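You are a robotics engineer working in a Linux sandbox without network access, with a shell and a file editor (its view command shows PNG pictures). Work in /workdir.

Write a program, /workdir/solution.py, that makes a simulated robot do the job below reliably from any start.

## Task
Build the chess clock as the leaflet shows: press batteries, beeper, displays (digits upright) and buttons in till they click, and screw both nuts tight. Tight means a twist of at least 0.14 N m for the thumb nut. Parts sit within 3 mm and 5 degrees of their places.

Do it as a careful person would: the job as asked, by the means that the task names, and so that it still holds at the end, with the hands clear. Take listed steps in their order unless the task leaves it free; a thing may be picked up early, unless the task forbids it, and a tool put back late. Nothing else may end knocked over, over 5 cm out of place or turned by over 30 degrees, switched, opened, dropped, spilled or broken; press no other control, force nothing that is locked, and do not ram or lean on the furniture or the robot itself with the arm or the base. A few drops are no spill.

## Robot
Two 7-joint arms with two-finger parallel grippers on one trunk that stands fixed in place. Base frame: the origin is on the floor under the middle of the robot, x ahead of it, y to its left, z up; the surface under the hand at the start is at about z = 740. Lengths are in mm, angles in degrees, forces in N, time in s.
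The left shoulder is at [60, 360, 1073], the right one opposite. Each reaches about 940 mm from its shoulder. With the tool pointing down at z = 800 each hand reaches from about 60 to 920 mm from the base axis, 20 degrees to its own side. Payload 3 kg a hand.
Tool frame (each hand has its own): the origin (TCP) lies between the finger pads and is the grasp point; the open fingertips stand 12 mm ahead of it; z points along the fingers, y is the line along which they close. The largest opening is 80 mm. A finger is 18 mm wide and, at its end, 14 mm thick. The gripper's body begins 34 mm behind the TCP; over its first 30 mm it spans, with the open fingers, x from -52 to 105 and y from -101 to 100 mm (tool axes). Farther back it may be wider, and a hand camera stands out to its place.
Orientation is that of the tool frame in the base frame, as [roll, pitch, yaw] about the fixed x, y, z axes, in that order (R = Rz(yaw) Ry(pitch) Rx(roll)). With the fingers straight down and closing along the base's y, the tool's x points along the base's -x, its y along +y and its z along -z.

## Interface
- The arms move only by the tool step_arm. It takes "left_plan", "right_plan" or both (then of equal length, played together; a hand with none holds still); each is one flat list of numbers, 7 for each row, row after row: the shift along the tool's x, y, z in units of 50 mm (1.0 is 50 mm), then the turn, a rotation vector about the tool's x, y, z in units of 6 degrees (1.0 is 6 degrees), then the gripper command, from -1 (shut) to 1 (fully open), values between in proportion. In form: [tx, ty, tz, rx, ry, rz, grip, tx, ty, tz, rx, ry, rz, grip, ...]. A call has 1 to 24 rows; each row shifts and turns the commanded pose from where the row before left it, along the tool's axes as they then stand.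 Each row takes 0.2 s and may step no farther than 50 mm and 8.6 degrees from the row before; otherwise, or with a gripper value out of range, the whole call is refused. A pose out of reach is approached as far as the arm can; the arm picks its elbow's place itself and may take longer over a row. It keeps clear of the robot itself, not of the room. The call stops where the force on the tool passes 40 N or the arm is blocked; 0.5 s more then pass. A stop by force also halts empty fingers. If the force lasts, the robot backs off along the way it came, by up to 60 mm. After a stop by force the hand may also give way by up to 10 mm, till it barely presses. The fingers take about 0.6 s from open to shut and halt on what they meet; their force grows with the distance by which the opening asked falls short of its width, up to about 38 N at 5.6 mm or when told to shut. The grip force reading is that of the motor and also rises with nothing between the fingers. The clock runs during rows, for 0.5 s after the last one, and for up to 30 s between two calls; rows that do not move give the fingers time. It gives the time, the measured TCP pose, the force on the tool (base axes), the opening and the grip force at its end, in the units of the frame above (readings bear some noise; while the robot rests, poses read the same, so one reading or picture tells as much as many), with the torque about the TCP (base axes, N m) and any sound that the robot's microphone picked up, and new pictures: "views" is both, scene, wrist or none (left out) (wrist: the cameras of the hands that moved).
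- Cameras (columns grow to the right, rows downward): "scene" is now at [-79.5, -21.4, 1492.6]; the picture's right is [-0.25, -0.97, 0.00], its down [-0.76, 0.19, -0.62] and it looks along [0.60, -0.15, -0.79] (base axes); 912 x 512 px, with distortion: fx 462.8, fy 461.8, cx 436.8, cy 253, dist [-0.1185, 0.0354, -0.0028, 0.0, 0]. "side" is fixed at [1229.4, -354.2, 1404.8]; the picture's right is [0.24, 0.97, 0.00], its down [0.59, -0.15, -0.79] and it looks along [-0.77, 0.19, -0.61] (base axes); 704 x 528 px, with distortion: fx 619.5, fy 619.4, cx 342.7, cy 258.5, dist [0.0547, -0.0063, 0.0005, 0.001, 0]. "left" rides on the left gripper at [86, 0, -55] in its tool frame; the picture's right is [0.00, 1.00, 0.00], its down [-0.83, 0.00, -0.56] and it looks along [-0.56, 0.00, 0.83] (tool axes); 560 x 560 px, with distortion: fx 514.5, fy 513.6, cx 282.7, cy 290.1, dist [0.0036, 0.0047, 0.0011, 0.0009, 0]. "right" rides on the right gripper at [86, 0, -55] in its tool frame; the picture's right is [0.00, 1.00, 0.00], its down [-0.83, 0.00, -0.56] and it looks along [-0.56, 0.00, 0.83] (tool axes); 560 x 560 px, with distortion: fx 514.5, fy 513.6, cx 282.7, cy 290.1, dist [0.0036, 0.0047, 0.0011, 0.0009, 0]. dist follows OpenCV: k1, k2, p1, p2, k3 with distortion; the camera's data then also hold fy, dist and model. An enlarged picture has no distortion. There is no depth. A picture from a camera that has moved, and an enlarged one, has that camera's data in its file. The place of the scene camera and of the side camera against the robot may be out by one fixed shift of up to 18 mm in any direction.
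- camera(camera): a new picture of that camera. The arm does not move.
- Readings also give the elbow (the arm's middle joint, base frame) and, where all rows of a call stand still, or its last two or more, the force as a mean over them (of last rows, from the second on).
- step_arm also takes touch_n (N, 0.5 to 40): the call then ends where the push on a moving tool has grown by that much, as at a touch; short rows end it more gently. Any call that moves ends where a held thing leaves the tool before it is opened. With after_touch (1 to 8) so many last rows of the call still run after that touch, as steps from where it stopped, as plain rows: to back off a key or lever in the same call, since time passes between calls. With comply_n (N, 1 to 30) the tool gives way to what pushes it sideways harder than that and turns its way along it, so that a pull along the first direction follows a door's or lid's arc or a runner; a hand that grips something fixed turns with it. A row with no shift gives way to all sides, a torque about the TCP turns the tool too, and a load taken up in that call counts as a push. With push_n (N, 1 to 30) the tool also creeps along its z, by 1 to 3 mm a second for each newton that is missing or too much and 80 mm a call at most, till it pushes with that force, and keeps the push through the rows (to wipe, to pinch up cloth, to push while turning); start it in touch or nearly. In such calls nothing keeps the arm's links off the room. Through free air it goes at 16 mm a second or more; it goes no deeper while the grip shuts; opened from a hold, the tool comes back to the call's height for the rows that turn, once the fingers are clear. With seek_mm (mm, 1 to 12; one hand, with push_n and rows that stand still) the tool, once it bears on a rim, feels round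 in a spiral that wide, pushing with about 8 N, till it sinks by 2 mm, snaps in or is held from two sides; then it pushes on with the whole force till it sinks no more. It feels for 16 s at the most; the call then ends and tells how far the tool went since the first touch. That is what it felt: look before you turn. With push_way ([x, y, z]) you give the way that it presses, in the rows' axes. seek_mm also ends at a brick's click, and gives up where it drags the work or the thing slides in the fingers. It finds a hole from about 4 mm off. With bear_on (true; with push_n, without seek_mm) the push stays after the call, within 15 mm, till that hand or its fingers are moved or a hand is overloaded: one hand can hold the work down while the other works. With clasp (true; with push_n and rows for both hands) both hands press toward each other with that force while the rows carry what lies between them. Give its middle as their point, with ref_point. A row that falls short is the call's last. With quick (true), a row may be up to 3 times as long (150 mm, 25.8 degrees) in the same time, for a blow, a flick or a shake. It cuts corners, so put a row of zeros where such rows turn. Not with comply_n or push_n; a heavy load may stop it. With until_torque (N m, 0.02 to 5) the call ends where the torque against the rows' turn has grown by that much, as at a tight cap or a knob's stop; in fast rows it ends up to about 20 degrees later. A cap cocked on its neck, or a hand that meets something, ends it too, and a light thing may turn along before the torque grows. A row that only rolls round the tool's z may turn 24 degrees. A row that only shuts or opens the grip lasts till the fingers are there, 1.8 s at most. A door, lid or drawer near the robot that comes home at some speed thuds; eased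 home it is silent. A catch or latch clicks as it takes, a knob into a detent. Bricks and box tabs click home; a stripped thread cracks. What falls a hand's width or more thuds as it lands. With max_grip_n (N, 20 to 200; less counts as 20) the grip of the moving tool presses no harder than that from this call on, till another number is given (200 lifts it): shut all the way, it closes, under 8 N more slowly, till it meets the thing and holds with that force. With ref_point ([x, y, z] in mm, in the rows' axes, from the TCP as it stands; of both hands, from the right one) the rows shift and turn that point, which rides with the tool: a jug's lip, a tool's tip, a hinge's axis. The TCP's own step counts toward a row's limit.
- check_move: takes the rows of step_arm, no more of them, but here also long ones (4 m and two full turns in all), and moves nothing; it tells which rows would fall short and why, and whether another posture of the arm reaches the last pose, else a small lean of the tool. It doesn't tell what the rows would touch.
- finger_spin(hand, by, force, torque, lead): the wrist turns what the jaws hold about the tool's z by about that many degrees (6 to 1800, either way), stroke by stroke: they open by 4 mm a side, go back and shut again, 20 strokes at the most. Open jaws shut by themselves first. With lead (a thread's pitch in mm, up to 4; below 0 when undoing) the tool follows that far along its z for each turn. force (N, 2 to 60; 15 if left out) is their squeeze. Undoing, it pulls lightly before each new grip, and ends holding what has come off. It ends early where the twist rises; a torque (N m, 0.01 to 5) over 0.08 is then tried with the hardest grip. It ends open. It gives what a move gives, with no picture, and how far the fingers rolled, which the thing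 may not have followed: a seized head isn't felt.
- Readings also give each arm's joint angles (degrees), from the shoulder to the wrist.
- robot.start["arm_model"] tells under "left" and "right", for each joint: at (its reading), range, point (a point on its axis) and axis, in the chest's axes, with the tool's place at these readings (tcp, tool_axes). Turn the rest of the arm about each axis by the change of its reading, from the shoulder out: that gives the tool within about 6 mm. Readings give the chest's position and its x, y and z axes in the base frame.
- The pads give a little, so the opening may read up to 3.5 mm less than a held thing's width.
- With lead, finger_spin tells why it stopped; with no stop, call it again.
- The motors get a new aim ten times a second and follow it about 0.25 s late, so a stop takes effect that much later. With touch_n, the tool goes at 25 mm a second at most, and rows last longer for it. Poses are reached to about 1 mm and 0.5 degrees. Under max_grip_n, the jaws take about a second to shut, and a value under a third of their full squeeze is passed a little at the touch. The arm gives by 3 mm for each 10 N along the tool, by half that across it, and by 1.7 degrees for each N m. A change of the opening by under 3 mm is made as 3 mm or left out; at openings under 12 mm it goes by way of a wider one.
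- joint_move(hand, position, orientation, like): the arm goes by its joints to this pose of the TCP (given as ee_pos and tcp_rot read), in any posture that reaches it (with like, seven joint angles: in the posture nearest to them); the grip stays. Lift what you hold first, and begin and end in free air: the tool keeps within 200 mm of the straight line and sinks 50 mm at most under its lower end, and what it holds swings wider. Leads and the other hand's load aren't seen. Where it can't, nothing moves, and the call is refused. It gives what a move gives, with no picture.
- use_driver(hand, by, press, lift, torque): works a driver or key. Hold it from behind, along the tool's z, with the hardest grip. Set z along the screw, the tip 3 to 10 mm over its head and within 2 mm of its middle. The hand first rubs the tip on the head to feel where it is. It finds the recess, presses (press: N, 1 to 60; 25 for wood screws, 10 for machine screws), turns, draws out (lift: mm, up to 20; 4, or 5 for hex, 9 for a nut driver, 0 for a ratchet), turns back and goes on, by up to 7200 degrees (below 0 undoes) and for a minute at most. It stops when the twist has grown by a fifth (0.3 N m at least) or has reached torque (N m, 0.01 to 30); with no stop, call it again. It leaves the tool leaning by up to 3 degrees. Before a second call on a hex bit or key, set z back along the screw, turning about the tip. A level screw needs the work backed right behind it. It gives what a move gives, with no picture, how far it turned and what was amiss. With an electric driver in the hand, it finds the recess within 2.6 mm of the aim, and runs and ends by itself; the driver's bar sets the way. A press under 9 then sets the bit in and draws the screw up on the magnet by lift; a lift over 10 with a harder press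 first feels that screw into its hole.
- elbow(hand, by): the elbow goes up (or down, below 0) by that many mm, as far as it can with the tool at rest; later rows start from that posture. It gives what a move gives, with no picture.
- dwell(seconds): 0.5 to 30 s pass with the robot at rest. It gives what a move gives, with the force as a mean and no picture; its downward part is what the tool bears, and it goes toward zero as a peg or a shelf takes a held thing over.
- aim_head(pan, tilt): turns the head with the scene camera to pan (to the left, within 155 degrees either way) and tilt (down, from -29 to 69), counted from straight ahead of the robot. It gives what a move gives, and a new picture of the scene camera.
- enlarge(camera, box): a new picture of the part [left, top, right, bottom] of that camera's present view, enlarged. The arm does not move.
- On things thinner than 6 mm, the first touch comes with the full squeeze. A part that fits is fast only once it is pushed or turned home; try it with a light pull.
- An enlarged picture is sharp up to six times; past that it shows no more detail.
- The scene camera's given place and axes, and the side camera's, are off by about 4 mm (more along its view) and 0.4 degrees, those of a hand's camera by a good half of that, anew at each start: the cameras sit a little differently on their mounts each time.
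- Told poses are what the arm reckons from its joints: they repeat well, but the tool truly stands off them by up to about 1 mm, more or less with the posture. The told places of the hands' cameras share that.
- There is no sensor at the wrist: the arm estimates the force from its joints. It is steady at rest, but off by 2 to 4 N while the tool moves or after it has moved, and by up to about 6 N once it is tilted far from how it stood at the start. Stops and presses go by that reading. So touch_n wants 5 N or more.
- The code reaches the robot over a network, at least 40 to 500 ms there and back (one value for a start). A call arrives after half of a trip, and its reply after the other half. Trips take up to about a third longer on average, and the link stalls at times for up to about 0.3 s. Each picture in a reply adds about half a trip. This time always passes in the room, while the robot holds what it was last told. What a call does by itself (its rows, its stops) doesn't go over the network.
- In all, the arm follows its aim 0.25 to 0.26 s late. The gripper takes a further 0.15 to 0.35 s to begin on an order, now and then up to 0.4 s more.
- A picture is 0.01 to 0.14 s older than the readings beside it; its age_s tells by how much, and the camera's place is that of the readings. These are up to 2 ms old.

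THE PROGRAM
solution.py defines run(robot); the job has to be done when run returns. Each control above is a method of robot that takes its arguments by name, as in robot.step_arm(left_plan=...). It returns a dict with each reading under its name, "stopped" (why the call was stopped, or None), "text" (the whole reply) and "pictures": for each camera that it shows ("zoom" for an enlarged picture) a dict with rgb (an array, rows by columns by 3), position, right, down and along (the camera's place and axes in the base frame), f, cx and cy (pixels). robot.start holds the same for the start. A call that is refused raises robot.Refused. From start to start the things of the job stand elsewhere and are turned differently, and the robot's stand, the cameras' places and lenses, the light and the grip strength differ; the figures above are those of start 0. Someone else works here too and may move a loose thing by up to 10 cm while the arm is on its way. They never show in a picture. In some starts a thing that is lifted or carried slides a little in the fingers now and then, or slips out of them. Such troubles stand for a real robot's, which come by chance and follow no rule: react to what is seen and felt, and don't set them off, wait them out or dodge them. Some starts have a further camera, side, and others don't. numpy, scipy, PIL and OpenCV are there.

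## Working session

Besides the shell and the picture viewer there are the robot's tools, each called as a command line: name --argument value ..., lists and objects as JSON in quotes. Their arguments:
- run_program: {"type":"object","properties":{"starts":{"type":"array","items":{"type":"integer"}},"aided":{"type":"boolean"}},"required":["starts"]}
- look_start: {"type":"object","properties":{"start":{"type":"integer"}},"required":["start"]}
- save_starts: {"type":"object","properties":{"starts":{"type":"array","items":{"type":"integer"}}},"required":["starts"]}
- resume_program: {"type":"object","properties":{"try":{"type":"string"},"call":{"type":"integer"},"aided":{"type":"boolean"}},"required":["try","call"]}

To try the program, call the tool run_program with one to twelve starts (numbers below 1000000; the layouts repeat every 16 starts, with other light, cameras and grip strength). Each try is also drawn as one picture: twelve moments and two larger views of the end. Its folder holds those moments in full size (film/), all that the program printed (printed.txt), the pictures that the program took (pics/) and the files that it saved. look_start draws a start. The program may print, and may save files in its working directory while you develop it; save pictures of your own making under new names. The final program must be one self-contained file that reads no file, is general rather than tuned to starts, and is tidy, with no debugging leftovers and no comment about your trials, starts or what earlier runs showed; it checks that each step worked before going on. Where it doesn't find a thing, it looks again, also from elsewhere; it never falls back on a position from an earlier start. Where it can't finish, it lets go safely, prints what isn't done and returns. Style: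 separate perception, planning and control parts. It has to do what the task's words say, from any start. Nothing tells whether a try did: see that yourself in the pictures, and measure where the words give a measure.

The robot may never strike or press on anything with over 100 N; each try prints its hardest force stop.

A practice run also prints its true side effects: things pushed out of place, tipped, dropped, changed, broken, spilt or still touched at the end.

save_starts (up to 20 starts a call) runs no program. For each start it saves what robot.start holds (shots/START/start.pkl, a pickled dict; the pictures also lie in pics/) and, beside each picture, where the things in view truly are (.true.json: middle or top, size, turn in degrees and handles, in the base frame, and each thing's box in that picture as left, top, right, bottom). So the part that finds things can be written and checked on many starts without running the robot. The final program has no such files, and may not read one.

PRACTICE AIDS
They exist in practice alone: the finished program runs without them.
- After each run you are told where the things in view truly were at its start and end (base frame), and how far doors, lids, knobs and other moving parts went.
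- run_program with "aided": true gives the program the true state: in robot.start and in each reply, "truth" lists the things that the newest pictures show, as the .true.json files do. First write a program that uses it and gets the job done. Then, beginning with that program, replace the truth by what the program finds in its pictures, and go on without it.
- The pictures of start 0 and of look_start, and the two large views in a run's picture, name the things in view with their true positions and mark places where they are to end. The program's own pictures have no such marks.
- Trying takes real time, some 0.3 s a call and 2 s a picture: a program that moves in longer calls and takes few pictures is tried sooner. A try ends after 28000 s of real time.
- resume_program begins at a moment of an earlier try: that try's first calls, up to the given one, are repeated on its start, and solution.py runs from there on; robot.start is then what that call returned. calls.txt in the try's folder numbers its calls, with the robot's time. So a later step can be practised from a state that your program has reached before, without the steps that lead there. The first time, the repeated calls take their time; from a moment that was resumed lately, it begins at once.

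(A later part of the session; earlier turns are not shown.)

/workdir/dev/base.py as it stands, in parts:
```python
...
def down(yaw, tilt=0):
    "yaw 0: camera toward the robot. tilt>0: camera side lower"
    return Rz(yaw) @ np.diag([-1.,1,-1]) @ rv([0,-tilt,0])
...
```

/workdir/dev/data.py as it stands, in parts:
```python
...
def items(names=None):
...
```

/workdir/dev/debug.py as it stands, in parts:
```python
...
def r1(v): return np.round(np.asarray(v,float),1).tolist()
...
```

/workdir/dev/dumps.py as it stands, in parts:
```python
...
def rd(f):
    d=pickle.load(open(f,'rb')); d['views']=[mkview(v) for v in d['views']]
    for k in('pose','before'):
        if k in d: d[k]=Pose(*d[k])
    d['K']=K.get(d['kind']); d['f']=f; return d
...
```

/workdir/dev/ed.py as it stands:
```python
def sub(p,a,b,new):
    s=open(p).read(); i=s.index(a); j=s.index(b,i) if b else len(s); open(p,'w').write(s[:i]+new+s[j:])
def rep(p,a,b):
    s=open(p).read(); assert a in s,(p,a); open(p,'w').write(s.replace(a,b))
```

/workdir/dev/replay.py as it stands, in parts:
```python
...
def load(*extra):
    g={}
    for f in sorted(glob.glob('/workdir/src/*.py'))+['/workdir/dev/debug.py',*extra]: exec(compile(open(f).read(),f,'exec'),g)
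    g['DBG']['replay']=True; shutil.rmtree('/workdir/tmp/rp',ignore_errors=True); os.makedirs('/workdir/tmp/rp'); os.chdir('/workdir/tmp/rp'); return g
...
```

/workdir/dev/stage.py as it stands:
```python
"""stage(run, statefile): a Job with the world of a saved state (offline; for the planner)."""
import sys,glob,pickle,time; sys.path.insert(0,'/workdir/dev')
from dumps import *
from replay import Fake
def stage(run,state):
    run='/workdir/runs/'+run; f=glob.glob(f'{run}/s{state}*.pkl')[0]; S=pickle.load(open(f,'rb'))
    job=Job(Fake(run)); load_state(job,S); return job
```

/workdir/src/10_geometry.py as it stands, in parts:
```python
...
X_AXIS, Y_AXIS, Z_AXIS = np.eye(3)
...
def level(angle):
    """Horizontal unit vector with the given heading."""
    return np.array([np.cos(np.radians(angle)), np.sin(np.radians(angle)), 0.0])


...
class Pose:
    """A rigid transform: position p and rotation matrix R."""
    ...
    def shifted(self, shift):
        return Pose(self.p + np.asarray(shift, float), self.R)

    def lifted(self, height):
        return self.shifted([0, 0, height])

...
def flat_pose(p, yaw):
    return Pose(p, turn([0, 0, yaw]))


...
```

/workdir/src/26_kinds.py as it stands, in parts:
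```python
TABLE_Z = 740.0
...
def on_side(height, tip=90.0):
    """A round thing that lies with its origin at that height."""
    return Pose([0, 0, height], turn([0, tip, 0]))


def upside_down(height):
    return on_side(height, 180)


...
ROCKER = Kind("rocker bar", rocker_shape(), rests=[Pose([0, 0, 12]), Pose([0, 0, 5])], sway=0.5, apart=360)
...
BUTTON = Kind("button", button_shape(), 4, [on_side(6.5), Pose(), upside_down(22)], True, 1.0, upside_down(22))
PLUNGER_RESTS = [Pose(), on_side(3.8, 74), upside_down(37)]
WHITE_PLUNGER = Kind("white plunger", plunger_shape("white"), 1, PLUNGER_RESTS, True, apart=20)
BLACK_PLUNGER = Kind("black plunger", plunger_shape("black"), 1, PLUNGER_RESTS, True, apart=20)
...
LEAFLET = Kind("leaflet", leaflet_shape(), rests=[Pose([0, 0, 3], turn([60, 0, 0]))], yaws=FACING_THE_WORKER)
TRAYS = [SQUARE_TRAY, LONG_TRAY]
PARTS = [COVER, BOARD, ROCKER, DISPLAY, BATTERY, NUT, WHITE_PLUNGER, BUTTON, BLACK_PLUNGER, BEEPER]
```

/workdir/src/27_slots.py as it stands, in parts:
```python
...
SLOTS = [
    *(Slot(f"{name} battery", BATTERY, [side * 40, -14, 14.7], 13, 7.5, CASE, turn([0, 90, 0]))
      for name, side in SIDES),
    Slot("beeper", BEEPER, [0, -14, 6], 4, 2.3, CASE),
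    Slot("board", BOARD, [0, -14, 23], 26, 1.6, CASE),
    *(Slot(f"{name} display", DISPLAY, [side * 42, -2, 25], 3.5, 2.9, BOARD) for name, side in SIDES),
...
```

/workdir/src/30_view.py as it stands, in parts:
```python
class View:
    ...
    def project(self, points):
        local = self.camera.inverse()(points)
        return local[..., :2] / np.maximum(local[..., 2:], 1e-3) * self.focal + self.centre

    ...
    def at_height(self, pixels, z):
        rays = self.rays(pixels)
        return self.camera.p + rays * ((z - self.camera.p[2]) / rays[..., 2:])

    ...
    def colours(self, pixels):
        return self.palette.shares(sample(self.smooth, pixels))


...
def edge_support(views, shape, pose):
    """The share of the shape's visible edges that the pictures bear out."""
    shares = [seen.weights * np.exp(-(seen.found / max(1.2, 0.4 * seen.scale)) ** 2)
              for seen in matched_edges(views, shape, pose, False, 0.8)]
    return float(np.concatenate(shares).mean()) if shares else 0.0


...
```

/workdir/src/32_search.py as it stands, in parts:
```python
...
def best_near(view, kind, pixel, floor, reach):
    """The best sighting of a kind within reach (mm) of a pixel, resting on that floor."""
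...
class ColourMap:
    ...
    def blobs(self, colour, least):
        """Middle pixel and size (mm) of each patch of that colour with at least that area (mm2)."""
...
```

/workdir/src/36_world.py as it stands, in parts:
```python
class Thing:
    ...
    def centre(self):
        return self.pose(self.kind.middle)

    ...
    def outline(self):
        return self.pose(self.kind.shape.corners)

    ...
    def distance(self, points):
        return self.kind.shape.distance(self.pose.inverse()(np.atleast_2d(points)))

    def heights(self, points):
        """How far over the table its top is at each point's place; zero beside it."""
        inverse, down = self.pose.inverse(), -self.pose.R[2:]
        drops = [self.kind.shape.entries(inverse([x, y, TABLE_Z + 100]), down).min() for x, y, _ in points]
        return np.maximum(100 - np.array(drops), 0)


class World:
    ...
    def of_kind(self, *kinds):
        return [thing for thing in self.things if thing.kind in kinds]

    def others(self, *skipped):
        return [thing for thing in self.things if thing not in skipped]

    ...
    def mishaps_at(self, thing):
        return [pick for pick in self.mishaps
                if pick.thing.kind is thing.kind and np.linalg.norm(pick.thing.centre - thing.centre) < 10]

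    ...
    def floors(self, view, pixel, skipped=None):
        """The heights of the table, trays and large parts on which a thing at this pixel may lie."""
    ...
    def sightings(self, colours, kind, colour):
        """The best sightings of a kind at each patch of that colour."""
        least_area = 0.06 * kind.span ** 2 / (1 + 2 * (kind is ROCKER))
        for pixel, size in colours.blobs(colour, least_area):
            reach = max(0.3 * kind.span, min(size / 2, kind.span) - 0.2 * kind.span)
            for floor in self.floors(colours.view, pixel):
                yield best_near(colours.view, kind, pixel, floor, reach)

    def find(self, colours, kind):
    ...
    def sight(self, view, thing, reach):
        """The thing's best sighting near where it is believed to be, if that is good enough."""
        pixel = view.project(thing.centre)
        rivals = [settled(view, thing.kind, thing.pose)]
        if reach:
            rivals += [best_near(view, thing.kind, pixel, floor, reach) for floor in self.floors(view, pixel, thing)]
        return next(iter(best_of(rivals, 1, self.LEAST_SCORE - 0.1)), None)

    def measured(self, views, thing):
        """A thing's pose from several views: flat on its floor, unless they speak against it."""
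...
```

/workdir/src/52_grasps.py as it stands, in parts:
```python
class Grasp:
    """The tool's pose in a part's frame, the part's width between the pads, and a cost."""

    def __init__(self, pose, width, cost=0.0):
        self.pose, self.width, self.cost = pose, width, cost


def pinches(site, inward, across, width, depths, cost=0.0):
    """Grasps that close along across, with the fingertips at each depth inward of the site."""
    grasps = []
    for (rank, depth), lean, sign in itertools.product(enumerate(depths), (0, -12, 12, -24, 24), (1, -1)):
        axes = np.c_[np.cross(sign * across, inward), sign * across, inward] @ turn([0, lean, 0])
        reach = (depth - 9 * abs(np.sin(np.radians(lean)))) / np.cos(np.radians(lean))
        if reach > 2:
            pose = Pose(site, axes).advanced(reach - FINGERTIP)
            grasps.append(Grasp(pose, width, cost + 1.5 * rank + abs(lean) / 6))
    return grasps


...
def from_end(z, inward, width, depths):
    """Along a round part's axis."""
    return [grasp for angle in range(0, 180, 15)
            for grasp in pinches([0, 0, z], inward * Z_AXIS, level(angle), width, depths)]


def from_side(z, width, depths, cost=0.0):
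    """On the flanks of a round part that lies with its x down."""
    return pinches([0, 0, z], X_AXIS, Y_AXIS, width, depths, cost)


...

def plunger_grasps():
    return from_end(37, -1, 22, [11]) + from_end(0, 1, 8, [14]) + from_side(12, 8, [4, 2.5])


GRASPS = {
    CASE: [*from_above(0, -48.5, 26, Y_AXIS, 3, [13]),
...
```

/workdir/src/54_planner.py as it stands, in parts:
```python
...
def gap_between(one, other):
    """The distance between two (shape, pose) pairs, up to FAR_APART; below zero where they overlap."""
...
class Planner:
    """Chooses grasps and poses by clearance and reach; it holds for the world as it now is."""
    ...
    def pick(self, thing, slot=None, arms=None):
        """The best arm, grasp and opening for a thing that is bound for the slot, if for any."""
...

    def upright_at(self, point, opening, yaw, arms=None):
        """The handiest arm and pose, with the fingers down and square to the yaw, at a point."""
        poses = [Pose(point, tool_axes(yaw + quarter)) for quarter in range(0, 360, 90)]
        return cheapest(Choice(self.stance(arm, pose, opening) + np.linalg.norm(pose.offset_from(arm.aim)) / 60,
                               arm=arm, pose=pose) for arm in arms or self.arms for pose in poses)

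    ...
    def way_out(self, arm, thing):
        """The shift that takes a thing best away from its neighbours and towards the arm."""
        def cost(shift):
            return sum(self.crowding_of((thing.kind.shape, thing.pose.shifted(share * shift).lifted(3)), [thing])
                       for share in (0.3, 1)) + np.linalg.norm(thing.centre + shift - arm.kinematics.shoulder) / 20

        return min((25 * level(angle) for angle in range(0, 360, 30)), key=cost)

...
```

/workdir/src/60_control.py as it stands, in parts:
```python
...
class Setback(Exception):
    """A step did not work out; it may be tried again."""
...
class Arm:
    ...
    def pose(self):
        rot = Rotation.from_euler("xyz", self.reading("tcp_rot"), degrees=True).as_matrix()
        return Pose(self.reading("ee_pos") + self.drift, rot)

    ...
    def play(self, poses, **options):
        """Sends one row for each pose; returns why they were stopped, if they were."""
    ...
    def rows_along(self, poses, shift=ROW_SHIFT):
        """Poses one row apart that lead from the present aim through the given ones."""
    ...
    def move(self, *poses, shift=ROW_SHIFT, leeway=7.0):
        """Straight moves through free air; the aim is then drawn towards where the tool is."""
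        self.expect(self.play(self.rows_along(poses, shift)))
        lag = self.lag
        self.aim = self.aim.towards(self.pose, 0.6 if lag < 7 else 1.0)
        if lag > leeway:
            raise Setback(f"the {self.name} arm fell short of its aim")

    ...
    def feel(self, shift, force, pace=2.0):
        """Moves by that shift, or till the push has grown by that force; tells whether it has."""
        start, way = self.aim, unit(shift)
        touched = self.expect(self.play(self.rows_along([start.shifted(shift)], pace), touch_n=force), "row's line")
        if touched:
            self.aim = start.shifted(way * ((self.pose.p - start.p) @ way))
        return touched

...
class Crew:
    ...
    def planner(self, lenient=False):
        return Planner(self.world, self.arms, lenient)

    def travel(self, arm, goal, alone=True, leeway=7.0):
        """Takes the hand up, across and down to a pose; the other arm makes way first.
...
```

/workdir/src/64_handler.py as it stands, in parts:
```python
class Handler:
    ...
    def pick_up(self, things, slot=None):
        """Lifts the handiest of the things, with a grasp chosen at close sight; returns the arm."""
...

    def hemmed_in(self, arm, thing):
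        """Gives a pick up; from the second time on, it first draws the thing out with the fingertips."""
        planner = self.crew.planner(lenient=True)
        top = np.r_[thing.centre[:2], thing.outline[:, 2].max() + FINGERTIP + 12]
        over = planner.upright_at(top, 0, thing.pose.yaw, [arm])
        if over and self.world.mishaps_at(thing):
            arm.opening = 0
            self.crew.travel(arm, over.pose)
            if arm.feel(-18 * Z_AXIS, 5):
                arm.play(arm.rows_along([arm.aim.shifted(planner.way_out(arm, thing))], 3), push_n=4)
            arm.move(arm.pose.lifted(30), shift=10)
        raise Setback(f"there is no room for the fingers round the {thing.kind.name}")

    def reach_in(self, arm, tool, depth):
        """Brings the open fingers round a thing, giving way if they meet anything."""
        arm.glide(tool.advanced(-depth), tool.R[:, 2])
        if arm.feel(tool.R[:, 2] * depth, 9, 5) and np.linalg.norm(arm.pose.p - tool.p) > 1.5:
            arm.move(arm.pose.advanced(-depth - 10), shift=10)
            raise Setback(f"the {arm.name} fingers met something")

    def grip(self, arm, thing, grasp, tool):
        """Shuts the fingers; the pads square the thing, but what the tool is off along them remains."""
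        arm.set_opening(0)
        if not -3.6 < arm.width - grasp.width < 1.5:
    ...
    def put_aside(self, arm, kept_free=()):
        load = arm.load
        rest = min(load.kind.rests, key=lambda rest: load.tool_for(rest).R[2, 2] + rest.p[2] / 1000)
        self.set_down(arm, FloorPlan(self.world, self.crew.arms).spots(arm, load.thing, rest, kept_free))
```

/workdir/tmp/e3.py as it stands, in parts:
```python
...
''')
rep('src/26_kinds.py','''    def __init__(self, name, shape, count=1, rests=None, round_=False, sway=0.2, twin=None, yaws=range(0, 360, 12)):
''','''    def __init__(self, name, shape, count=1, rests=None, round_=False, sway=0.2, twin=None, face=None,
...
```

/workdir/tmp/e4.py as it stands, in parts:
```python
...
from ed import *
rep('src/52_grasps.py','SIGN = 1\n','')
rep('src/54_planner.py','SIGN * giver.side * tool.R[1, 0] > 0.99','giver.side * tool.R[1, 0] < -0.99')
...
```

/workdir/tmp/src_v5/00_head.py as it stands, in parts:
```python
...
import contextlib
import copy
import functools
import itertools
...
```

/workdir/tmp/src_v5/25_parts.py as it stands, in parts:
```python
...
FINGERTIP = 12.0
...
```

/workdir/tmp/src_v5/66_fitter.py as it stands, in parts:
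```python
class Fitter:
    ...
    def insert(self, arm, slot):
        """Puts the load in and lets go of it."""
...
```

View /workdir/tmp/a.png

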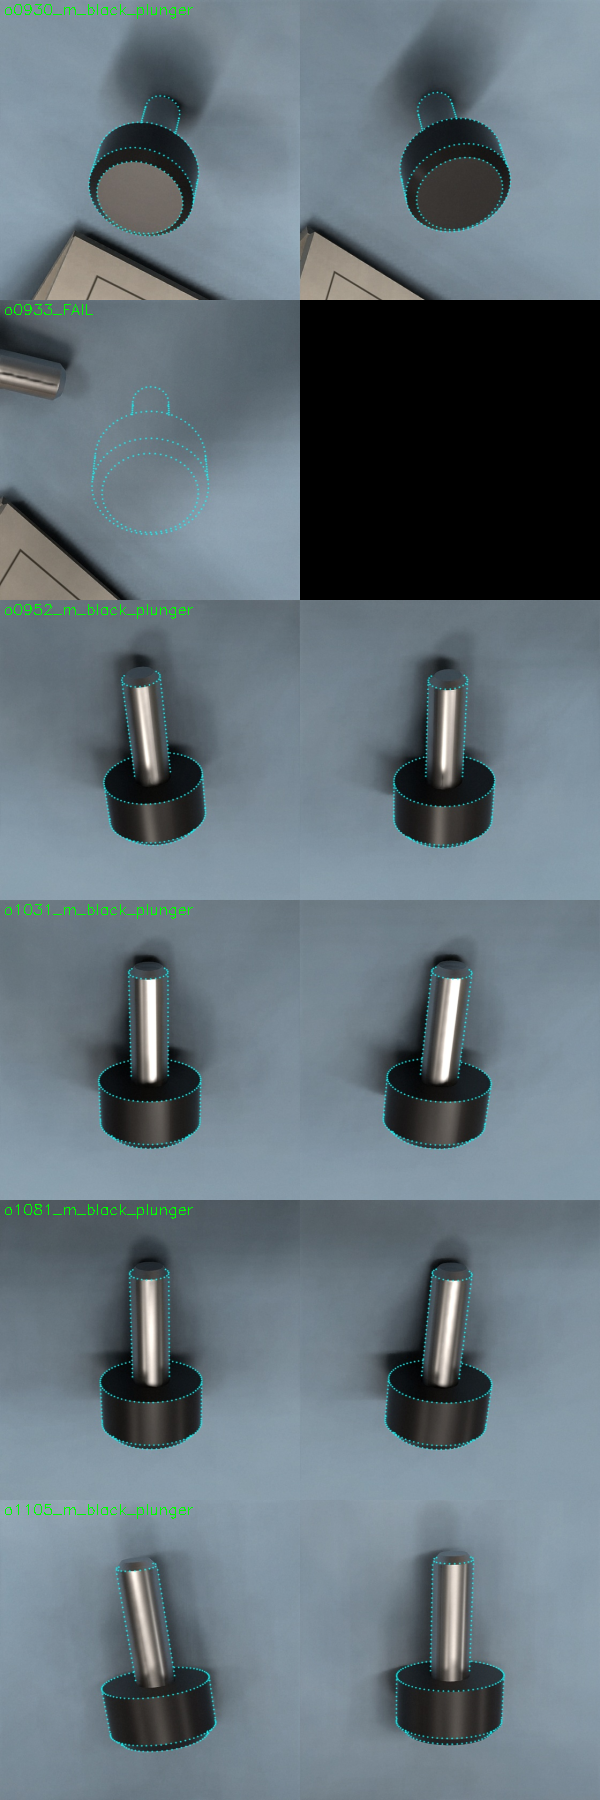

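```bash
cd /workdir; cp -r src tmp/src_v6; cat src/32_search.py; ls shots | tr '\n' ' '; python - <<'E'
import json,glob,numpy as np,collections
D=collections.defaultdict(list)
for s in range(16):
    f=glob.glob(f'/workdir/shots/{s}/pics/*scene*.true.json')
    if not f: continue
    T=json.load(open(f[0])); T=T if isinstance(T,list) else T.get('things',T)
    if s==0: print(T[0] if isinstance(T,list) else list(T.items())[:1])
E
```

```text
class Sighting:
    """A pose of a kind of thing, and how well a view bears it out (1 is perfect)."""

    def __init__(self, view, kind, pose):
        self.pose = pose
        self.spot = view.at_height(view.project(pose(kind.middle)), TABLE_Z)     # the table's point behind it
        self.score = ((colour_support(view, kind, pose) + edge_support([view], kind.shape, pose)) / 2
                      + 0.1 * mark_support(view, kind.shape, pose))


class Stencil:
    """The colours that a shape gives a coarse grid of pixels, with a rim of ground round it."""

    CELLS = 40

    def __init__(self, view, kind, pose):
        centre = pose(kind.middle)
        self.step = view.scale(centre) * kind.span / self.CELLS
        self.origin = view.project(centre)
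        corners = (view.project(pose(kind.shape.corners)) - self.origin) / self.step
        self.low = np.floor(corners.min(0).clip(-self.CELLS)).astype(int) - 3
        self.cells = pixel_grid(self.low, corners.max(0).clip(None, self.CELLS) + 4, 1)
        self.pixels = self.origin + self.step * self.cells
        names = view.expected_colours(kind.shape, pose, self.pixels)
        near = cv2.dilate((names != "").astype(np.uint8), np.ones((5, 5), np.uint8)) > 0
        self.weights = colour_weights(names, kind.shape.colour) * near[..., None]
        groups = [(names == name) & near for name in np.unique(names) if name != "any"]
        whole = sum(np.sqrt(group.sum()) for group in groups if (self.weights[group] > 0).any())
        for group in groups:
            own = (self.weights[group] > 0).any()
            self.weights[group] /= np.sqrt(group.sum()) * whole if own else 1.6 * max(group.sum(), 20)


def visible_colours(view, pixels, depth):
    """Colour shares at the pixels, and which of the pixels show things at that depth at all."""
    points = view.camera.p + depth * view.rays(pixels.reshape(-1, 2))
    free = view.contains(pixels) & ~view.hidden(points).reshape(pixels.shape[:-1])
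    return view.colours(pixels), free


def colour_support(view, kind, pose):
    """How well the colours in the picture agree with the shape at that pose."""
    stencil = Stencil(view, kind, pose)
    shares, free = visible_colours(view, stencil.pixels, view.depth(pose(kind.middle)))
    seen = np.maximum(stencil.weights[free], 0).sum()
    return float((stencil.weights * shares)[free].sum() / max(seen, 0.4))


def mark_support(view, shape, pose):
    """From -1 to 1: whether the shape's dark marks are there, if the view can show them."""
    contrasts = []
    for pair in shape.marks:
        pair = np.array(pair, float)
        if view.shows(pose(pair)).all() and not shape.hides(pose.inverse()(view.camera.p), pair, 0).any():
            dark, light = tints(sample(view.smooth, view.project(pose(pair))[None]))[0, :, 2]
            contrasts.append(np.clip((light - dark) / 0.2 - 1, -1, 1))
    return float(np.mean(contrasts)) if contrasts else 0.0


def rest_poses(kind, rest):
    yaws = [0] if kind.round and rest.tilt % 180 < 1 else kind.yaws
    return [flat_pose([0, 0, 0], yaw) @ rest for yaw in yaws]


def stencil_matches(view, kind, pixel, floor, reach, poses):
    """For each resting pose, its best place within reach (mm) of a pixel, with its score."""
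    matches, seen = [], {}
    for pose in poses:
        middle = pose(kind.middle)
        level_z = floor + middle[2]
        centre = view.at_height(pixel, level_z)
        stencil = Stencil(view, kind, pose.shifted(centre - middle))
        shift = int(reach * Stencil.CELLS / kind.span) + 1
        edge = Stencil.CELLS + 5 + shift
        if round(level_z) not in seen:
            pixels = pixel + stencil.step * pixel_grid([-edge] * 2, [edge + 1] * 2, 1)
            shares, free = visible_colours(view, pixels, view.depth(centre))
            seen[round(level_z)] = np.where(free[..., None], shares, np.float32(0.3))
        left, top = stencil.low + edge - shift
        rows, columns = np.array(stencil.weights.shape[:2]) + 2 * shift
        window = seen[round(level_z)][top:top + rows, left:left + columns]
        scores = sum(cv2.matchTemplate(np.ascontiguousarray(window[..., index]),
                                       np.ascontiguousarray(stencil.weights[..., index]), cv2.TM_CCORR)
                     for index in np.flatnonzero(stencil.weights.any((0, 1))))
        _, score, _, cell = cv2.minMaxLoc(scores)
        found = view.at_height(pixel + stencil.step * (np.array(cell) - shift), level_z)
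        matches.append((score, pose.shifted(found - middle)))
    return matches


ASKEW = 12.0                                # the tilt of a thing that has come to lie on others


def resting_spread(kind, sway):
    return [10, 10, 0.4 + sway * kind.span / 200, sway, sway, 15]


def stages_for(kind):
    """Matching stages that begin with a reach to suit the kind's size."""
    wide = [(True, kind.span * share) for share in (0.06, 0.04) if kind.span * share > 6]
    return wide + [stage for stage in ROUGH_STAGES if stage[1] < kind.span / 7] + FINE_STAGES[:3]


def settled(view, kind, pose):
    """The sighting that a rough pose leads to; askew only if it will not do as it rests."""
    sighting = Sighting(view, kind, fit([view], kind.shape, pose, resting_spread(kind, kind.sway), stages_for(kind)))
    if 0.2 < sighting.score < 0.62 and kind in PARTS:
        askew = Sighting(view, kind, fit([view], kind.shape, pose, resting_spread(kind, ASKEW), stages_for(kind)))
        askew.score -= 0.05
        return max(sighting, askew, key=lambda rival: rival.score)
    return sighting


def distinct(matches, apart):
    """The best matches whose turns lie more than that far apart."""
    kept = []
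    for score, pose in sorted(matches, key=lambda match: -match[0]):
        if all(abs(turn_of(pose.R @ other.R.T)[2]) > apart for _, other in kept):
            kept.append((score, pose))
    return kept


def best_near(view, kind, pixel, floor, reach):
    """The best sighting of a kind within reach (mm) of a pixel, resting on that floor."""
    rivals = []
    for rank, rest in enumerate(kind.rests):
        matches = stencil_matches(view, kind, pixel, floor, reach, rest_poses(kind, rest))
        rivals += [(score, pose, 0.03 * min(rank, 2)) for score, pose in distinct(matches, kind.apart)]
    bar = max(0.2, max(rival[0] for rival in rivals) - 0.2)
    sightings = []
    for score, pose, rarity in rivals:
        if score >= bar:
            sightings.append(settled(view, kind, pose))
            sightings[-1].score -= rarity
    return max(sightings, key=lambda sighting: sighting.score, default=None)


class ColourMap:
    """A view's colours at a coarse pitch, with what is already accounted for struck out."""

    def __init__(self, view, pitch):
        self.view = view
        self.step = pitch * view.scale(view.at_height(view.size / 2, TABLE_Z))
        self.pixels = pixel_grid([0, 0], view.size, self.step)
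        self.shares = view.colours(self.pixels)
        self.open = np.ones(self.pixels.shape[:2], bool)

    def strike(self, shape, pose, grounds=(), margin=2):
        """Strikes out a thing, but for those of its colours on which another thing would show."""
        corners = self.view.project(pose(shape.corners))
        inside = np.ones_like(self.open)
        if self.view.depth(pose(shape.corners)).min() > 1:
            inside = ((self.pixels >= corners.min(0)) & (self.pixels <= corners.max(0))).all(-1)
        covered = np.zeros(self.open.shape, np.uint8)
        covered[inside] = ~np.isin(self.view.expected_colours(shape, pose, self.pixels[inside]), ("", *grounds))
        self.open &= cv2.dilate(covered, np.ones((2 * margin + 1,) * 2, np.uint8)) == 0

    def blobs(self, colour, least):
        """Middle pixel and size (mm) of each patch of that colour with at least that area (mm2)."""
        mask = ((cv2.blur(self.shares[..., COLOURS.index(colour)], (3, 3)) > 0.45) & self.open).astype(np.uint8)
        _, _, stats, middles = cv2.connectedComponentsWithStats(mask)
        found = []
        for (*_, width, height, area), middle in zip(stats[1:], middles[1:]):
            pixel = middle * self.step
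            pitch = self.step / self.view.scale(self.view.at_height(pixel, TABLE_Z))
            if area * pitch ** 2 >= least:
                found.append((pixel, max(width, height) * pitch))
        return found


0 1 10 1000 1001 1002 1003 1004 1005 1006 1007 1008 1009 1010 1011 1012 1013 1014 1015 1016 1017 1018 1019 1020 1021 1022 1023 1024 1025 1026 1027 1028 1029 1030 1031 1032 1033 1034 1035 1036 1037 1038 1039 1040 1041 1042 1043 1044 1045 1046 1047 1048 1049 1050 1051 1052 1053 1054 1055 1056 1057 1058 1059 1060 1061 1062 1063 1064 1065 1066 1067 1068 1069 1070 1071 1072 1073 1074 1075 1076 1077 1078 1079 11 12 13 14 15 2 3 4 5 6 7 8 9 {'name': 'clock case', 'centre': [690.0, -85.0, 764.0], 'size': [170.0, 100.0, 49.0], 'yaw': 90.0, 'tilt': 0, 'foot_top_z': [740.0, 789.0], 'box': [341, 162, 423, 214]}
```

```bash
cd /workdir; cat > dev/cover.py <<'E'
"""Monte Carlo: a part is moved by up to 100 mm and may topple; can it be picked?"""
import sys,copy,collections; sys.path.insert(0,'/workdir/dev')
from stage import *
rng=np.random.default_rng(1); N=int(sys.argv[1]); names=sys.argv[2].split(',')
runs={}
for f in sorted(glob.glob('/workdir/runs/04[02]_*/s*_begun.pkl')):
    r=f.split('/')[-2]; runs[int(r.split('start')[1])%16]=(r,f.split('/s')[-1][:4])
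C=collections.Counter(); bad=[]
for lay,(r,s) in sorted(runs.items()):
    job=stage(r,s); W=job.world
    for t in W.things:
        if t.kind is not LEAFLET: t.doubt=.5
    for t in [t for t in W.of_kind(*PARTS) if any(n in t.kind.name for n in names)]:
        P0=t.pose
        for i in range(N):
            for _ in range(50):
                rest=t.kind.rests[rng.integers(len(t.kind.rests))] if 'plunger' not in t.kind.name else [on_side(3.8,74),on_side(11)][rng.integers(2)]
                xy=P0.p[:2]+(rng.uniform(20,100)*level(rng.uniform(0,360)))[:2]
                t.pose=flat_pose([*xy,TABLE_Z],rng.uniform(0,360))@rest
                if any(o.kind in TRAYS and o.heights([t.centre])[0]>0 for o in W.things): t.pose=t.pose.lifted(8.6)
                if t.centre[0]>505 and all(gap_between(t.screen,o.screen)>0.1 for o in W.others(t)): break
            else: continue
            P=job.crew.planner(); res='ok'
            if not P.pick(t):
                res='unreachable' if not job.crew.planner(True).pick(t) else 'hemmed'
                if res=='hemmed':
                    for o in W.of_kind(*PARTS):
                        if o is not t and o.distance(t.centre)[0]<120:
                            W2=copy.copy(W); W2.things=W.others(o)
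                            if Planner(W2,job.crew.arms).pick(t) and P.pick(o): res='blocker'; break
                if res!='blocker': bad.append((lay,t.kind.name,res,r1(t.centre),round(t.pose.tilt),round(t.pose.yaw),[(o.kind.name,round(o.distance(t.centre)[0])) for o in W.others(t) if o.distance(t.centre)[0]<60]))
            C[t.kind.name.split()[-1],res]+=1
        t.pose=P0
print(sorted(C.items())); [print(b) for b in bad[:int(sys.argv[3])]]
E
time python dev/cover.py 8 plunger 40
```

```text
[(('plunger', 'blocker'), 15), (('plunger', 'hemmed'), 15), (('plunger', 'ok'), 198), (('plunger', 'unreachable'), 10)]
(1, 'white plunger', 'hemmed', [572.8, -150.8, 748.9], 74, -76, [('long tray', 13), ('rocker bar', 50)])
(2, 'white plunger', 'hemmed', [678.8, -461.7, 759.6], 90, -10, [('long tray', 7)])
(2, 'black plunger', 'unreachable', [918.3, -200.1, 748.9], 74, -19, [('leaflet', 18)])
(2, 'black plunger', 'unreachable', [916.3, -233.3, 751.0], 90, -59, [('leaflet', 18)])
(2, 'black plunger', 'unreachable', [910.9, -272.5, 748.9], 74, 175, [('leaflet', 25), ('cover', 37)])
(2, 'black plunger', 'hemmed', [850.2, -284.1, 748.9], 74, -93, [('leaflet', 47), ('cover', 24)])
(2, 'black plunger', 'hemmed', [815.5, -219.6, 751.0], 90, 102, [('button', 48)])
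(2, 'black plunger', 'hemmed', [825.6, -258.8, 751.0], 90, 123, [('cover', 59), ('battery', 59)])
(4, 'white plunger', 'hemmed', [521.0, -17.1, 748.9], 74, 50, [('case', 38), ('battery', 53)])
(5, 'white plunger', 'hemmed', [599.7, -445.8, 759.6], 90, -86, [('long tray', 12), ('black plunger', 43)])
(5, 'black plunger', 'hemmed', [575.0, -416.3, 757.5], 74, -174, [('long tray', 10), ('white plunger', 41)])
(5, 'black plunger', 'hemmed', [608.3, -484.1, 748.9], 74, -149, [('long tray', 9), ('white plunger', 26), ('button', 58)])
(6, 'white plunger', 'hemmed', [568.7, -486.0, 757.5], 74, -28, [('long tray', 9)])
(7, 'white plunger', 'unreachable', [852.7, -23.6, 751.0], 90, -38, [('button', 24)])
(7, 'white plunger', 'unreachable', [845.3, -88.6, 751.0], 90, -51, [('button', 37), ('black plunger', 40)])
(7, 'white plunger', 'unreachable', [903.3, -159.5, 751.0], 90, 76, [('black plunger', 42)])
(7, 'white plunger', 'unreachable', [891.8, -121.8, 751.0], 90, -107, [('black plunger', 28)])
(7, 'white plunger', 'unreachable', [914.6, -143.8, 751.0], 90, 179, [('leaflet', 52), ('black plunger', 47)])
(7, 'black plunger', 'hemmed', [885.9, -108.3, 748.9], 74, -9, [('white plunger', 19)])
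(7, 'black plunger', 'unreachable', [884.6, -148.1, 748.9], 74, 172, [('white plunger', 54)])
(7, 'black plunger', 'unreachable', [834.0, -82.8, 751.0], 90, 98, [('white plunger', 17), ('button', 29)])
(10, 'white plunger', 'hemmed', [635.7, -297.6, 757.5], 74, 39, [('long tray', 10), ('rocker bar', 29), ('button', 17)])
(11, 'black plunger', 'hemmed', [835.0, -215.2, 751.0], 90, 117, [('leaflet', 55)])
(12, 'black plunger', 'hemmed', [549.3, 53.9, 748.9], 74, 71, [('case', 22), ('beeper', 49)])
(14, 'white plunger', 'hemmed', [531.7, -129.9, 757.5], 74, 173, [('long tray', 10), ('button', 8)])
real	0m15.791s
user	0m15.541s
sys	0m0.228s
```

```bash
cd /workdir; python - <<'E'
import sys; sys.path.insert(0,'dev')
from ed import *
rep('src/52_grasps.py','''def plunger_grasps():
    return from_end(37, -1, 22, [11]) + from_end(0, 1, 8, [14]) + from_side(12, 8, [4, 2.5])
''','''def plunger_grasps():
    """By either end; and, for one that has fallen over, by the stem, the head's flanks or its faces."""
    return [*from_end(37, -1, 22, [11]), *from_end(0, 1, 8, [14]), *from_side(12, 8, [4, 2.5]),
            *from_side(31, 22, [5, 3], 8), *pinches([-11, 0, 31], X_AXIS, Z_AXIS, 12, [6], 12)]
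''')
rep('src/26_kinds.py',"[Pose(), on_side(3.8, 74), upside_down(37)]","[Pose(), on_side(3.8, 74), on_side(11), upside_down(37)]")
E
python dev/cover.py 8 plunger 40
python - <<'E'
import sys; sys.path.insert(0,'/workdir/dev')
from ed import *
rep('/workdir/src/52_grasps.py','''    """On the flanks of a round part that lies with its x down."""
    return pinches([0, 0, z], X_AXIS, Y_AXIS, width, depths, cost)
''','''    """On the flanks of a round part that lies with its x down; from straight above if that will do."""
    return [grasp for roll, extra in ((0, 0), (-12, 6), (12, 6))
            for grasp in pinches([0, 0, z], level(roll), level(roll + 90), width, depths, cost + extra)]
''')
E
python dev/cover.py 8 plunger 40
```

```text
[(('plunger', 'blocker'), 6), (('plunger', 'ok'), 225), (('plunger', 'unreachable'), 7)]
(2, 'black plunger', 'unreachable', [918.3, -200.1, 748.9], 74, -19, [('leaflet', 18)])
(2, 'black plunger', 'unreachable', [916.3, -233.3, 751.0], 90, -59, [('leaflet', 18)])
(2, 'black plunger', 'unreachable', [910.9, -272.5, 748.9], 74, 175, [('leaflet', 25), ('cover', 37)])
(7, 'white plunger', 'unreachable', [852.7, -23.6, 751.0], 90, -38, [('button', 24)])
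(7, 'white plunger', 'unreachable', [903.3, -159.5, 751.0], 90, 76, [('black plunger', 42)])
(7, 'white plunger', 'unreachable', [914.6, -143.8, 751.0], 90, 179, [('leaflet', 52), ('black plunger', 47)])
(7, 'black plunger', 'unreachable', [884.6, -148.1, 748.9], 74, 172, [('white plunger', 54)])
[(('plunger', 'blocker'), 3), (('plunger', 'ok'), 228), (('plunger', 'unreachable'), 7)]
(2, 'black plunger', 'unreachable', [918.3, -200.1, 748.9], 74, -19, [('leaflet', 18)])
(2, 'black plunger', 'unreachable', [916.3, -233.3, 751.0], 90, -59, [('leaflet', 18)])
(2, 'black plunger', 'unreachable', [910.9, -272.5, 748.9], 74, 175, [('leaflet', 25), ('cover', 37)])
(7, 'white plunger', 'unreachable', [852.7, -23.6, 751.0], 90, -38, [('button', 24)])
(7, 'white plunger', 'unreachable', [903.3, -159.5, 751.0], 90, 76, [('black plunger', 42)])
(7, 'white plunger', 'unreachable', [914.6, -143.8, 751.0], 90, 179, [('leaflet', 52), ('black plunger', 47)])
(7, 'black plunger', 'unreachable', [884.6, -148.1, 748.9], 74, 172, [('white plunger', 54)])
```

```bash
cd /workdir; python dev/cover.py 4 button,nut,beeper,battery,display,rocker 12;  python - <<'E'
import sys; sys.path.insert(0,'/workdir/dev')
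from ed import *
rep('/workdir/src/52_grasps.py','''    """On the flanks of a round part that lies with its x down; from straight above if that will do."""
    return [grasp for roll, extra in ((0, 0), (-12, 6), (12, 6))
            for grasp in pinches([0, 0, z], level(roll), level(roll + 90), width, depths, cost + extra)]
''','''    """On the flanks of a round part that lies with its x down."""
    return pinches([0, 0, z], X_AXIS, Y_AXIS, width, depths, cost)
''')
E
python dev/cover.py 4 button,nut,beeper,battery,display,rocker 12; python - <<'E'
import sys; sys.path.insert(0,'/workdir/dev')
from ed import *
rep('/workdir/src/52_grasps.py','''    for (rank, depth), lean, sign in itertools.product(enumerate(depths), (0, -12, 12, -24, 24), (1, -1)):''','''    for (rank, depth), lean, sign in itertools.product(enumerate(depths), LEANS, (1, -1)):''')
rep('/workdir/src/52_grasps.py','''class Grasp:''','''LEANS = (0, -12, 12, -24, 24, -34, 34)


class Grasp:''')
rep('/workdir/src/52_grasps.py',"from_side(31, 22, [5, 3], 8)","from_side(31, 22, [5, 8.5, 3], 8)")
E
python dev/cover.py 8 plunger 40;  python dev/cover.py 4 button,nut,beeper,battery,display,rocker 40
```

```text
[(('bar', 'ok'), 60), (('battery', 'hemmed'), 1), (('battery', 'ok'), 111), (('beeper', 'blocker'), 3), (('beeper', 'hemmed'), 7), (('beeper', 'ok'), 49), (('button', 'blocker'), 2), (('button', 'hemmed'), 8), (('button', 'ok'), 214), (('button', 'unreachable'), 4), (('display', 'ok'), 112), (('nut', 'blocker'), 2), (('nut', 'hemmed'), 2), (('nut', 'ok'), 108)]
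(3, 'button', 'unreachable', [915.0, -46.7, 746.5], 90, -88, [('leaflet', 26)])
(3, 'button', 'unreachable', [907.6, -81.7, 746.5], 90, -5, [('leaflet', 21)])
(3, 'button', 'hemmed', [561.8, 31.6, 751.0], 180, -1, [('case', 7)])
(3, 'beeper', 'hemmed', [526.8, -59.1, 748.0], 90, 74, [('long tray', 44), ('case', 16)])
(4, 'battery', 'hemmed', [581.6, 87.3, 747.2], 90, -16, [('square tray', 15), ('case', 32), ('board', 47)])
(5, 'button', 'hemmed', [630.5, -222.8, 746.5], 90, -44, [('long tray', 20), ('case', 46), ('cover', 37), ('rocker bar', 53)])
(5, 'beeper', 'hemmed', [510.3, -104.0, 748.0], 90, 110, [('case', 28)])
(5, 'beeper', 'hemmed', [515.6, -68.7, 748.0], 90, 108, [('case', 21)])
(5, 'beeper', 'hemmed', [522.8, -129.5, 748.0], 90, 70, [('case', 17)])
(6, 'beeper', 'hemmed', [539.2, 103.0, 756.6], 90, -65, [('square tray', 9)])
(7, 'button', 'hemmed', [859.1, 34.8, 746.5], 90, 39, [])
(7, 'button', 'unreachable', [896.3, -92.5, 751.0], 180, 19, [('white plunger', 18), ('black plunger', 47)])
[(('bar', 'ok'), 60), (('battery', 'hemmed'), 1), (('battery', 'ok'), 111), (('beeper', 'blocker'), 3), (('beeper', 'hemmed'), 7), (('beeper', 'ok'), 49), (('button', 'blocker'), 2), (('button', 'hemmed'), 8), (('button', 'ok'), 214), (('button', 'unreachable'), 4), (('display', 'ok'), 112), (('nut', 'blocker'), 2), (('nut', 'hemmed'), 2), (('nut', 'ok'), 108)]
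(3, 'button', 'unreachable', [915.0, -46.7, 746.5], 90, -88, [('leaflet', 26)])
(3, 'button', 'unreachable', [907.6, -81.7, 746.5], 90, -5, [('leaflet', 21)])
(3, 'button', 'hemmed', [561.8, 31.6, 751.0], 180, -1, [('case', 7)])
(3, 'beeper', 'hemmed', [526.8, -59.1, 748.0], 90, 74, [('long tray', 44), ('case', 16)])
(4, 'battery', 'hemmed', [581.6, 87.3, 747.2], 90, -16, [('square tray', 15), ('case', 32), ('board', 47)])
(5, 'button', 'hemmed', [630.5, -222.8, 746.5], 90, -44, [('long tray', 20), ('case', 46), ('cover', 37), ('rocker bar', 53)])
(5, 'beeper', 'hemmed', [510.3, -104.0, 748.0], 90, 110, [('case', 28)])
(5, 'beeper', 'hemmed', [515.6, -68.7, 748.0], 90, 108, [('case', 21)])
(5, 'beeper', 'hemmed', [522.8, -129.5, 748.0], 90, 70, [('case', 17)])
(6, 'beeper', 'hemmed', [539.2, 103.0, 756.6], 90, -65, [('square tray', 9)])
(7, 'button', 'hemmed', [859.1, 34.8, 746.5], 90, 39, [])
(7, 'button', 'unreachable', [896.3, -92.5, 751.0], 180, 19, [('white plunger', 18), ('black plunger', 47)])
[(('plunger', 'blocker'), 6), (('plunger', 'hemmed'), 1), (('plunger', 'ok'), 227), (('plunger', 'unreachable'), 4)]
(2, 'black plunger', 'unreachable', [918.3, -200.1, 748.9], 74, -19, [('leaflet', 18)])
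(2, 'black plunger', 'unreachable', [916.3, -233.3, 751.0], 90, -59, [('leaflet', 18)])
(2, 'black plunger', 'hemmed', [910.9, -272.5, 748.9], 74, 175, [('leaflet', 25), ('cover', 37)])
(7, 'white plunger', 'unreachable', [852.7, -23.6, 751.0], 90, -38, [('button', 24)])
(7, 'white plunger', 'unreachable', [903.3, -159.5, 751.0], 90, 76, [('black plunger', 42)])
[(('bar', 'ok'), 60), (('battery', 'hemmed'), 1), (('battery', 'ok'), 111), (('beeper', 'blocker'), 3), (('beeper', 'hemmed'), 7), (('beeper', 'ok'), 49), (('button', 'blocker'), 2), (('button', 'hemmed'), 8), (('button', 'ok'), 215), (('button', 'unreachable'), 3), (('display', 'ok'), 112), (('nut', 'blocker'), 2), (('nut', 'hemmed'), 2), (('nut', 'ok'), 108)]
(3, 'button', 'unreachable', [915.0, -46.7, 746.5], 90, -88, [('leaflet', 26)])
(3, 'button', 'unreachable', [907.6, -81.7, 746.5], 90, -5, [('leaflet', 21)])
(3, 'button', 'hemmed', [561.8, 31.6, 751.0], 180, -1, [('case', 7)])
(3, 'beeper', 'hemmed', [526.8, -59.1, 748.0], 90, 74, [('long tray', 44), ('case', 16)])
(4, 'battery', 'hemmed', [581.6, 87.3, 747.2], 90, -16, [('square tray', 15), ('case', 32), ('board', 47)])
(5, 'button', 'hemmed', [630.5, -222.8, 746.5], 90, -44, [('long tray', 20), ('case', 46), ('cover', 37), ('rocker bar', 53)])
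(5, 'beeper', 'hemmed', [510.3, -104.0, 748.0], 90, 110, [('case', 28)])
(5, 'beeper', 'hemmed', [515.6, -68.7, 748.0], 90, 108, [('case', 21)])
(5, 'beeper', 'hemmed', [522.8, -129.5, 748.0], 90, 70, [('case', 17)])
(6, 'beeper', 'hemmed', [539.2, 103.0, 756.6], 90, -65, [('square tray', 9)])
(7, 'button', 'hemmed', [859.1, 34.8, 746.5], 90, 39, [])
(9, 'button', 'unreachable', [925.8, -272.3, 746.5], 90, -106, [('leaflet', 18)])
(10, 'button', 'hemmed', [722.7, -84.5, 746.5], 90, -53, [('case', 12), ('display', 16), ('button', 59)])
(11, 'button', 'hemmed', [605.1, 35.4, 751.0], 0, -113, [('case', 7), ('beeper', 58)])
(12, 'beeper', 'hemmed', [559.2, 126.1, 748.0], 90, 60, [('square tray', 25), ('case', 12), ('display', 52)])
(13, 'button', 'hemmed', [573.3, 21.9, 751.0], 0, 2, [('case', 9), ('display', 38)])
(14, 'button', 'hemmed', [529.3, -87.7, 746.5], 90, 42, [('long tray', 17), ('button', 14), ('beeper', 42)])
(15, 'nut', 'hemmed', [574.3, -10.2, 749.8], 90, 54, [('case', 13)])
(15, 'nut', 'hemmed', [573.2, 12.2, 749.8], 90, 49, [('case', 13), ('battery', 44)])
(15, 'button', 'hemmed', [536.1, -67.9, 746.5], 90, 40, [('long tray', 20), ('case', 58), ('rocker bar', 58), ('nut', 29), ('button', 36)])
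(15, 'beeper', 'hemmed', [533.8, 374.8, 748.0], 90, 175, [('square tray', 18), ('display', 41)])
```

```bash
cd /workdir; cat src/00_head.py; python - <<'E'
import sys; sys.path.insert(0,'/workdir/dev')
from ed import *
rep('/workdir/src/52_grasps.py','''    for (rank, depth), lean, sign in itertools.product(enumerate(depths), LEANS, (1, -1)):''','''    for (rank, depth), lean, sign in itertools.product(enumerate(depths), (0, -12, 12, -24, 24), (1, -1)):''')
rep('/workdir/src/52_grasps.py','''LEANS = (0, -12, 12, -24, 24, -34, 34)


class Grasp:''','''class Grasp:''')
rep('/workdir/src/52_grasps.py',"from_side(31, 22, [5, 8.5, 3], 8)","from_side(31, 22, [6, 3], 8)")
rep('/workdir/src/36_world.py','''        """The best sightings of a kind at each patch of that colour."""
        least_area = 0.06 * kind.span ** 2 / (1 + 2 * (kind is ROCKER))
        for pixel, size in colours.blobs(colour, least_area):
            reach = max(0.3 * kind.span, min(size / 2, kind.span) - 0.2 * kind.span)
            for floor in self.floors(colours.view, pixel):
                yield best_near(colours.view, kind, pixel, floor, reach)
''','''        """The best sightings of a kind at each patch of that colour, but for the parts that are in the clock."""
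        view, least_area = colours.view, 0.06 * kind.span ** 2 / (1 + 2 * (kind is ROCKER))
        built_in = [table_behind(view, self.clock.pose(pose(kind.middle)))
                    for slot, pose in self.seated.items() if slot.kind is kind]
        for pixel, size in colours.blobs(colour, least_area):
            reach = max(0.3 * kind.span, min(size / 2, kind.span) - 0.2 * kind.span)
            for floor in self.floors(view, pixel):
                found = best_near(view, kind, pixel, floor, reach)
                if found and all(np.linalg.norm(found.spot - spot) > 8 for spot in built_in):
                    yield found
''')
rep('/workdir/src/32_search.py','''class Sighting:''','''def table_behind(view, point):
    return view.at_height(view.project(point), TABLE_Z)


class Sighting:''')
rep('/workdir/src/32_search.py','''        self.spot = view.at_height(view.project(pose(kind.middle)), TABLE_Z)     # the table's point behind it
''','''        self.spot = table_behind(view, pose(kind.middle))
''')
rep('/workdir/src/54_planner.py','''    def upright_at(self''','''    def blocker(self, thing):
        """The loose part that alone keeps the fingers from a thing, if it can itself be picked up."""
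        near = [other for other in self.world.of_kind(*PARTS) if 0 < other.distance(thing.centre)[0] < 120]
        for other in () if self.pick(thing) else near:
            cleared = copy.copy(self.world)
            cleared.things = self.world.others(other)
            if other is not thing and Planner(cleared, self.arms).pick(thing) and self.pick(other):
                return other
        return None

    def upright_at(self''')
rep('/workdir/src/54_planner.py','''        near = [other for other in self.world.of_kind(*PARTS) if 0 < other.distance(thing.centre)[0] < 120]
        for other in () if self.pick(thing) else near:
            cleared = copy.copy(self.world)
            cleared.things = self.world.others(other)
            if other is not thing and Planner''','''        near = [other for other in self.world.others(thing) if other.distance(thing.centre)[0] < 120]
        for other in () if self.pick(thing) else near:
            cleared = copy.copy(self.world)
            cleared.things = self.world.others(other)
            if other.kind in PARTS and Planner''')
rep('/workdir/src/00_head.py','import functools','import copy\nimport functools')
sub('/workdir/src/64_handler.py','    def hemmed_in(','    def reach_in(','''    def hemmed_in(self, arm, thing):
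        """Gives a pick up; from the second time on, it first makes room for the next one."""
        if self.world.mishaps_at(thing):
            blocker = self.crew.planner().blocker(thing)
            if blocker:
                self.put_aside(self.pick_up([blocker]))
            else:
                self.draw_out(arm, thing)
        raise Setback(f"there is no room for the fingers round the {thing.kind.name}")

    def draw_out(self, arm, thing):
        """Draws a thing away from its neighbours with the shut fingertips."""
        planner = self.crew.planner(lenient=True)
        top = np.r_[thing.centre[:2], thing.outline[:, 2].max() + FINGERTIP + 12]
        over = planner.upright_at(top, 0, thing.pose.yaw, [arm])
        if over:
            arm.opening = 0
            self.crew.travel(arm, over.pose)
            if arm.feel(-18 * Z_AXIS, 5):
                arm.play(arm.rows_along([arm.aim.shifted(planner.way_out(arm, thing))], 3), push_n=4)
            arm.move(arm.pose.lifted(30), shift=10)

''')
E
sed -n 36,62p src/64_handler.py; cat > tmp/t.py <<'E'
import sys; sys.path.insert(0,'/workdir/dev')
from stage import *
import glob
def show(run,state,dump,kind):
    job=stage(run,state); W=job.world
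    t=W.of_kind(kind)[0]; d=rd(f'/workdir/runs/{run}/d{dump}_m.pkl'); t.pose=d['before']; t.doubt=.5
    V=d['views']; s=W.sight(V[0],t,14); t.pose=s.pose; P=W.measured(V,t); print(dump,'was',round(d['pose'].tilt),'sight',round(s.pose.tilt),'meas',P,round(edge_support(V,kind.shape,P),2),round(edge_support(V,kind.shape,d['pose']),2)); t.pose=P
    pk=job.crew.planner().pick(t,SLOTS[-1]); print('   ',pk and (round(pk.cost),pk.grasp.width),job.crew.planner().blocker(t))
show('042_start71','0763','0864',WHITE_PLUNGER)
s=sorted(glob.glob('/workdir/runs/042_start66/s*white_plunger*'))[-1].split('/s')[-1][:4]
for d in ('0952','0971','1031','1055','1081','1105'): show('042_start66',s,d,BLACK_PLUNGER)
E
python tmp/t.py
```

```text
"""Builds the chess clock of the leaflet with a two-armed robot.

Lengths are in mm, angles in degrees, forces in N.  The file has five parts: geometry,
shapes (what the parts look like), perception, planning and control; the job itself is
at the end.
"""

import contextlib
import copy
import functools
import itertools

import cv2
import numpy as np
from scipy.spatial.transform import Rotation


        return arm

    def hemmed_in(self, arm, thing):
        """Gives a pick up; from the second time on, it first makes room for the next one."""
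        if self.world.mishaps_at(thing):
            blocker = self.crew.planner().blocker(thing)
            if blocker:
                self.put_aside(self.pick_up([blocker]))
            else:
                self.draw_out(arm, thing)
        raise Setback(f"there is no room for the fingers round the {thing.kind.name}")

    def draw_out(self, arm, thing):
        """Draws a thing away from its neighbours with the shut fingertips."""
        planner = self.crew.planner(lenient=True)
        top = np.r_[thing.centre[:2], thing.outline[:, 2].max() + FINGERTIP + 12]
        over = planner.upright_at(top, 0, thing.pose.yaw, [arm])
        if over:
            arm.opening = 0
            self.crew.travel(arm, over.pose)
            if arm.feel(-18 * Z_AXIS, 5):
                arm.play(arm.rows_along([arm.aim.shifted(planner.way_out(arm, thing))], 3), push_n=4)
            arm.move(arm.pose.lifted(30), shift=10)

    def reach_in(self, arm, tool, depth):
        """Brings the open fingers round a thing, giving way if they meet anything."""
        arm.glide(tool.advanced(-depth), tool.R[:, 2])
[763]  measured white plunger [856.8, -90.3, 749.1] tilt74.0 d [0.2, 0.1, -0.1] sup [0.86, 0.8]
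0864 was 74 sight 74 meas at [ 842. -100.  744.], turned 33.1, tilted 74.0 0.83 0.83
    (45, 12) None
[923]  measured black plunger [850.8, -279.8, 750.5] tilt80.2 d [-0.4, 1.4, 1.7] sup [0.83, 0.83]
0952 was 80 sight 80 meas at [ 843.1 -263.3  747.4], turned -88.9, tilted 80.2 0.83 0.83
    (40, 12) None
[923]  measured black plunger [851.4, -281.2, 748.9] tilt80.1 d [0.1, -0.3, -0.2] sup [0.82, 0.83]
0971 was 80 sight 80 meas at [ 843.8 -264.7  745.8], turned -27.0, tilted 80.1 0.83 0.83
    (40, 12) None
[923]  measured black plunger [843.1, -282.7, 748.7] tilt74.0 d [-0.1, 0.2, 0.2] sup [0.85, 0.84]
1031 was 74 sight 74 meas at [ 836.5 -266.2  743.6], turned -68.3, tilted 74.0 0.85 0.85
    (39, 12) None
[923]  measured black plunger [839.2, -281.4, 749.1] tilt74.0 d [-0.1, 0.4, 0.6] sup [0.81, 0.82]
1055 was 74 sight 74 meas at [ 834.5 -264.2  744. ], turned -74.7, tilted 74.0 0.81 0.81
    (40, 12) None
[923]  measured black plunger [829.7, -281.0, 748.3] tilt74.0 d [-0.1, -0.3, -0.3] sup [0.84, 0.84]
1081 was 74 sight 74 meas at [ 830.9 -263.2  743.2], turned -93.9, tilted 74.0 0.84 0.84
    (38, 22) None
[923]  measured black plunger [817.8, -281.1, 750.4] tilt90.0 d [-0.2, -0.2, -0.4] sup [0.83, 0.79]
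1105 was 90 sight 90 meas at [ 821.9 -263.   750.4], turned 77.2, tilted 90.0 0.81 0.8
    (9, 8) None
```

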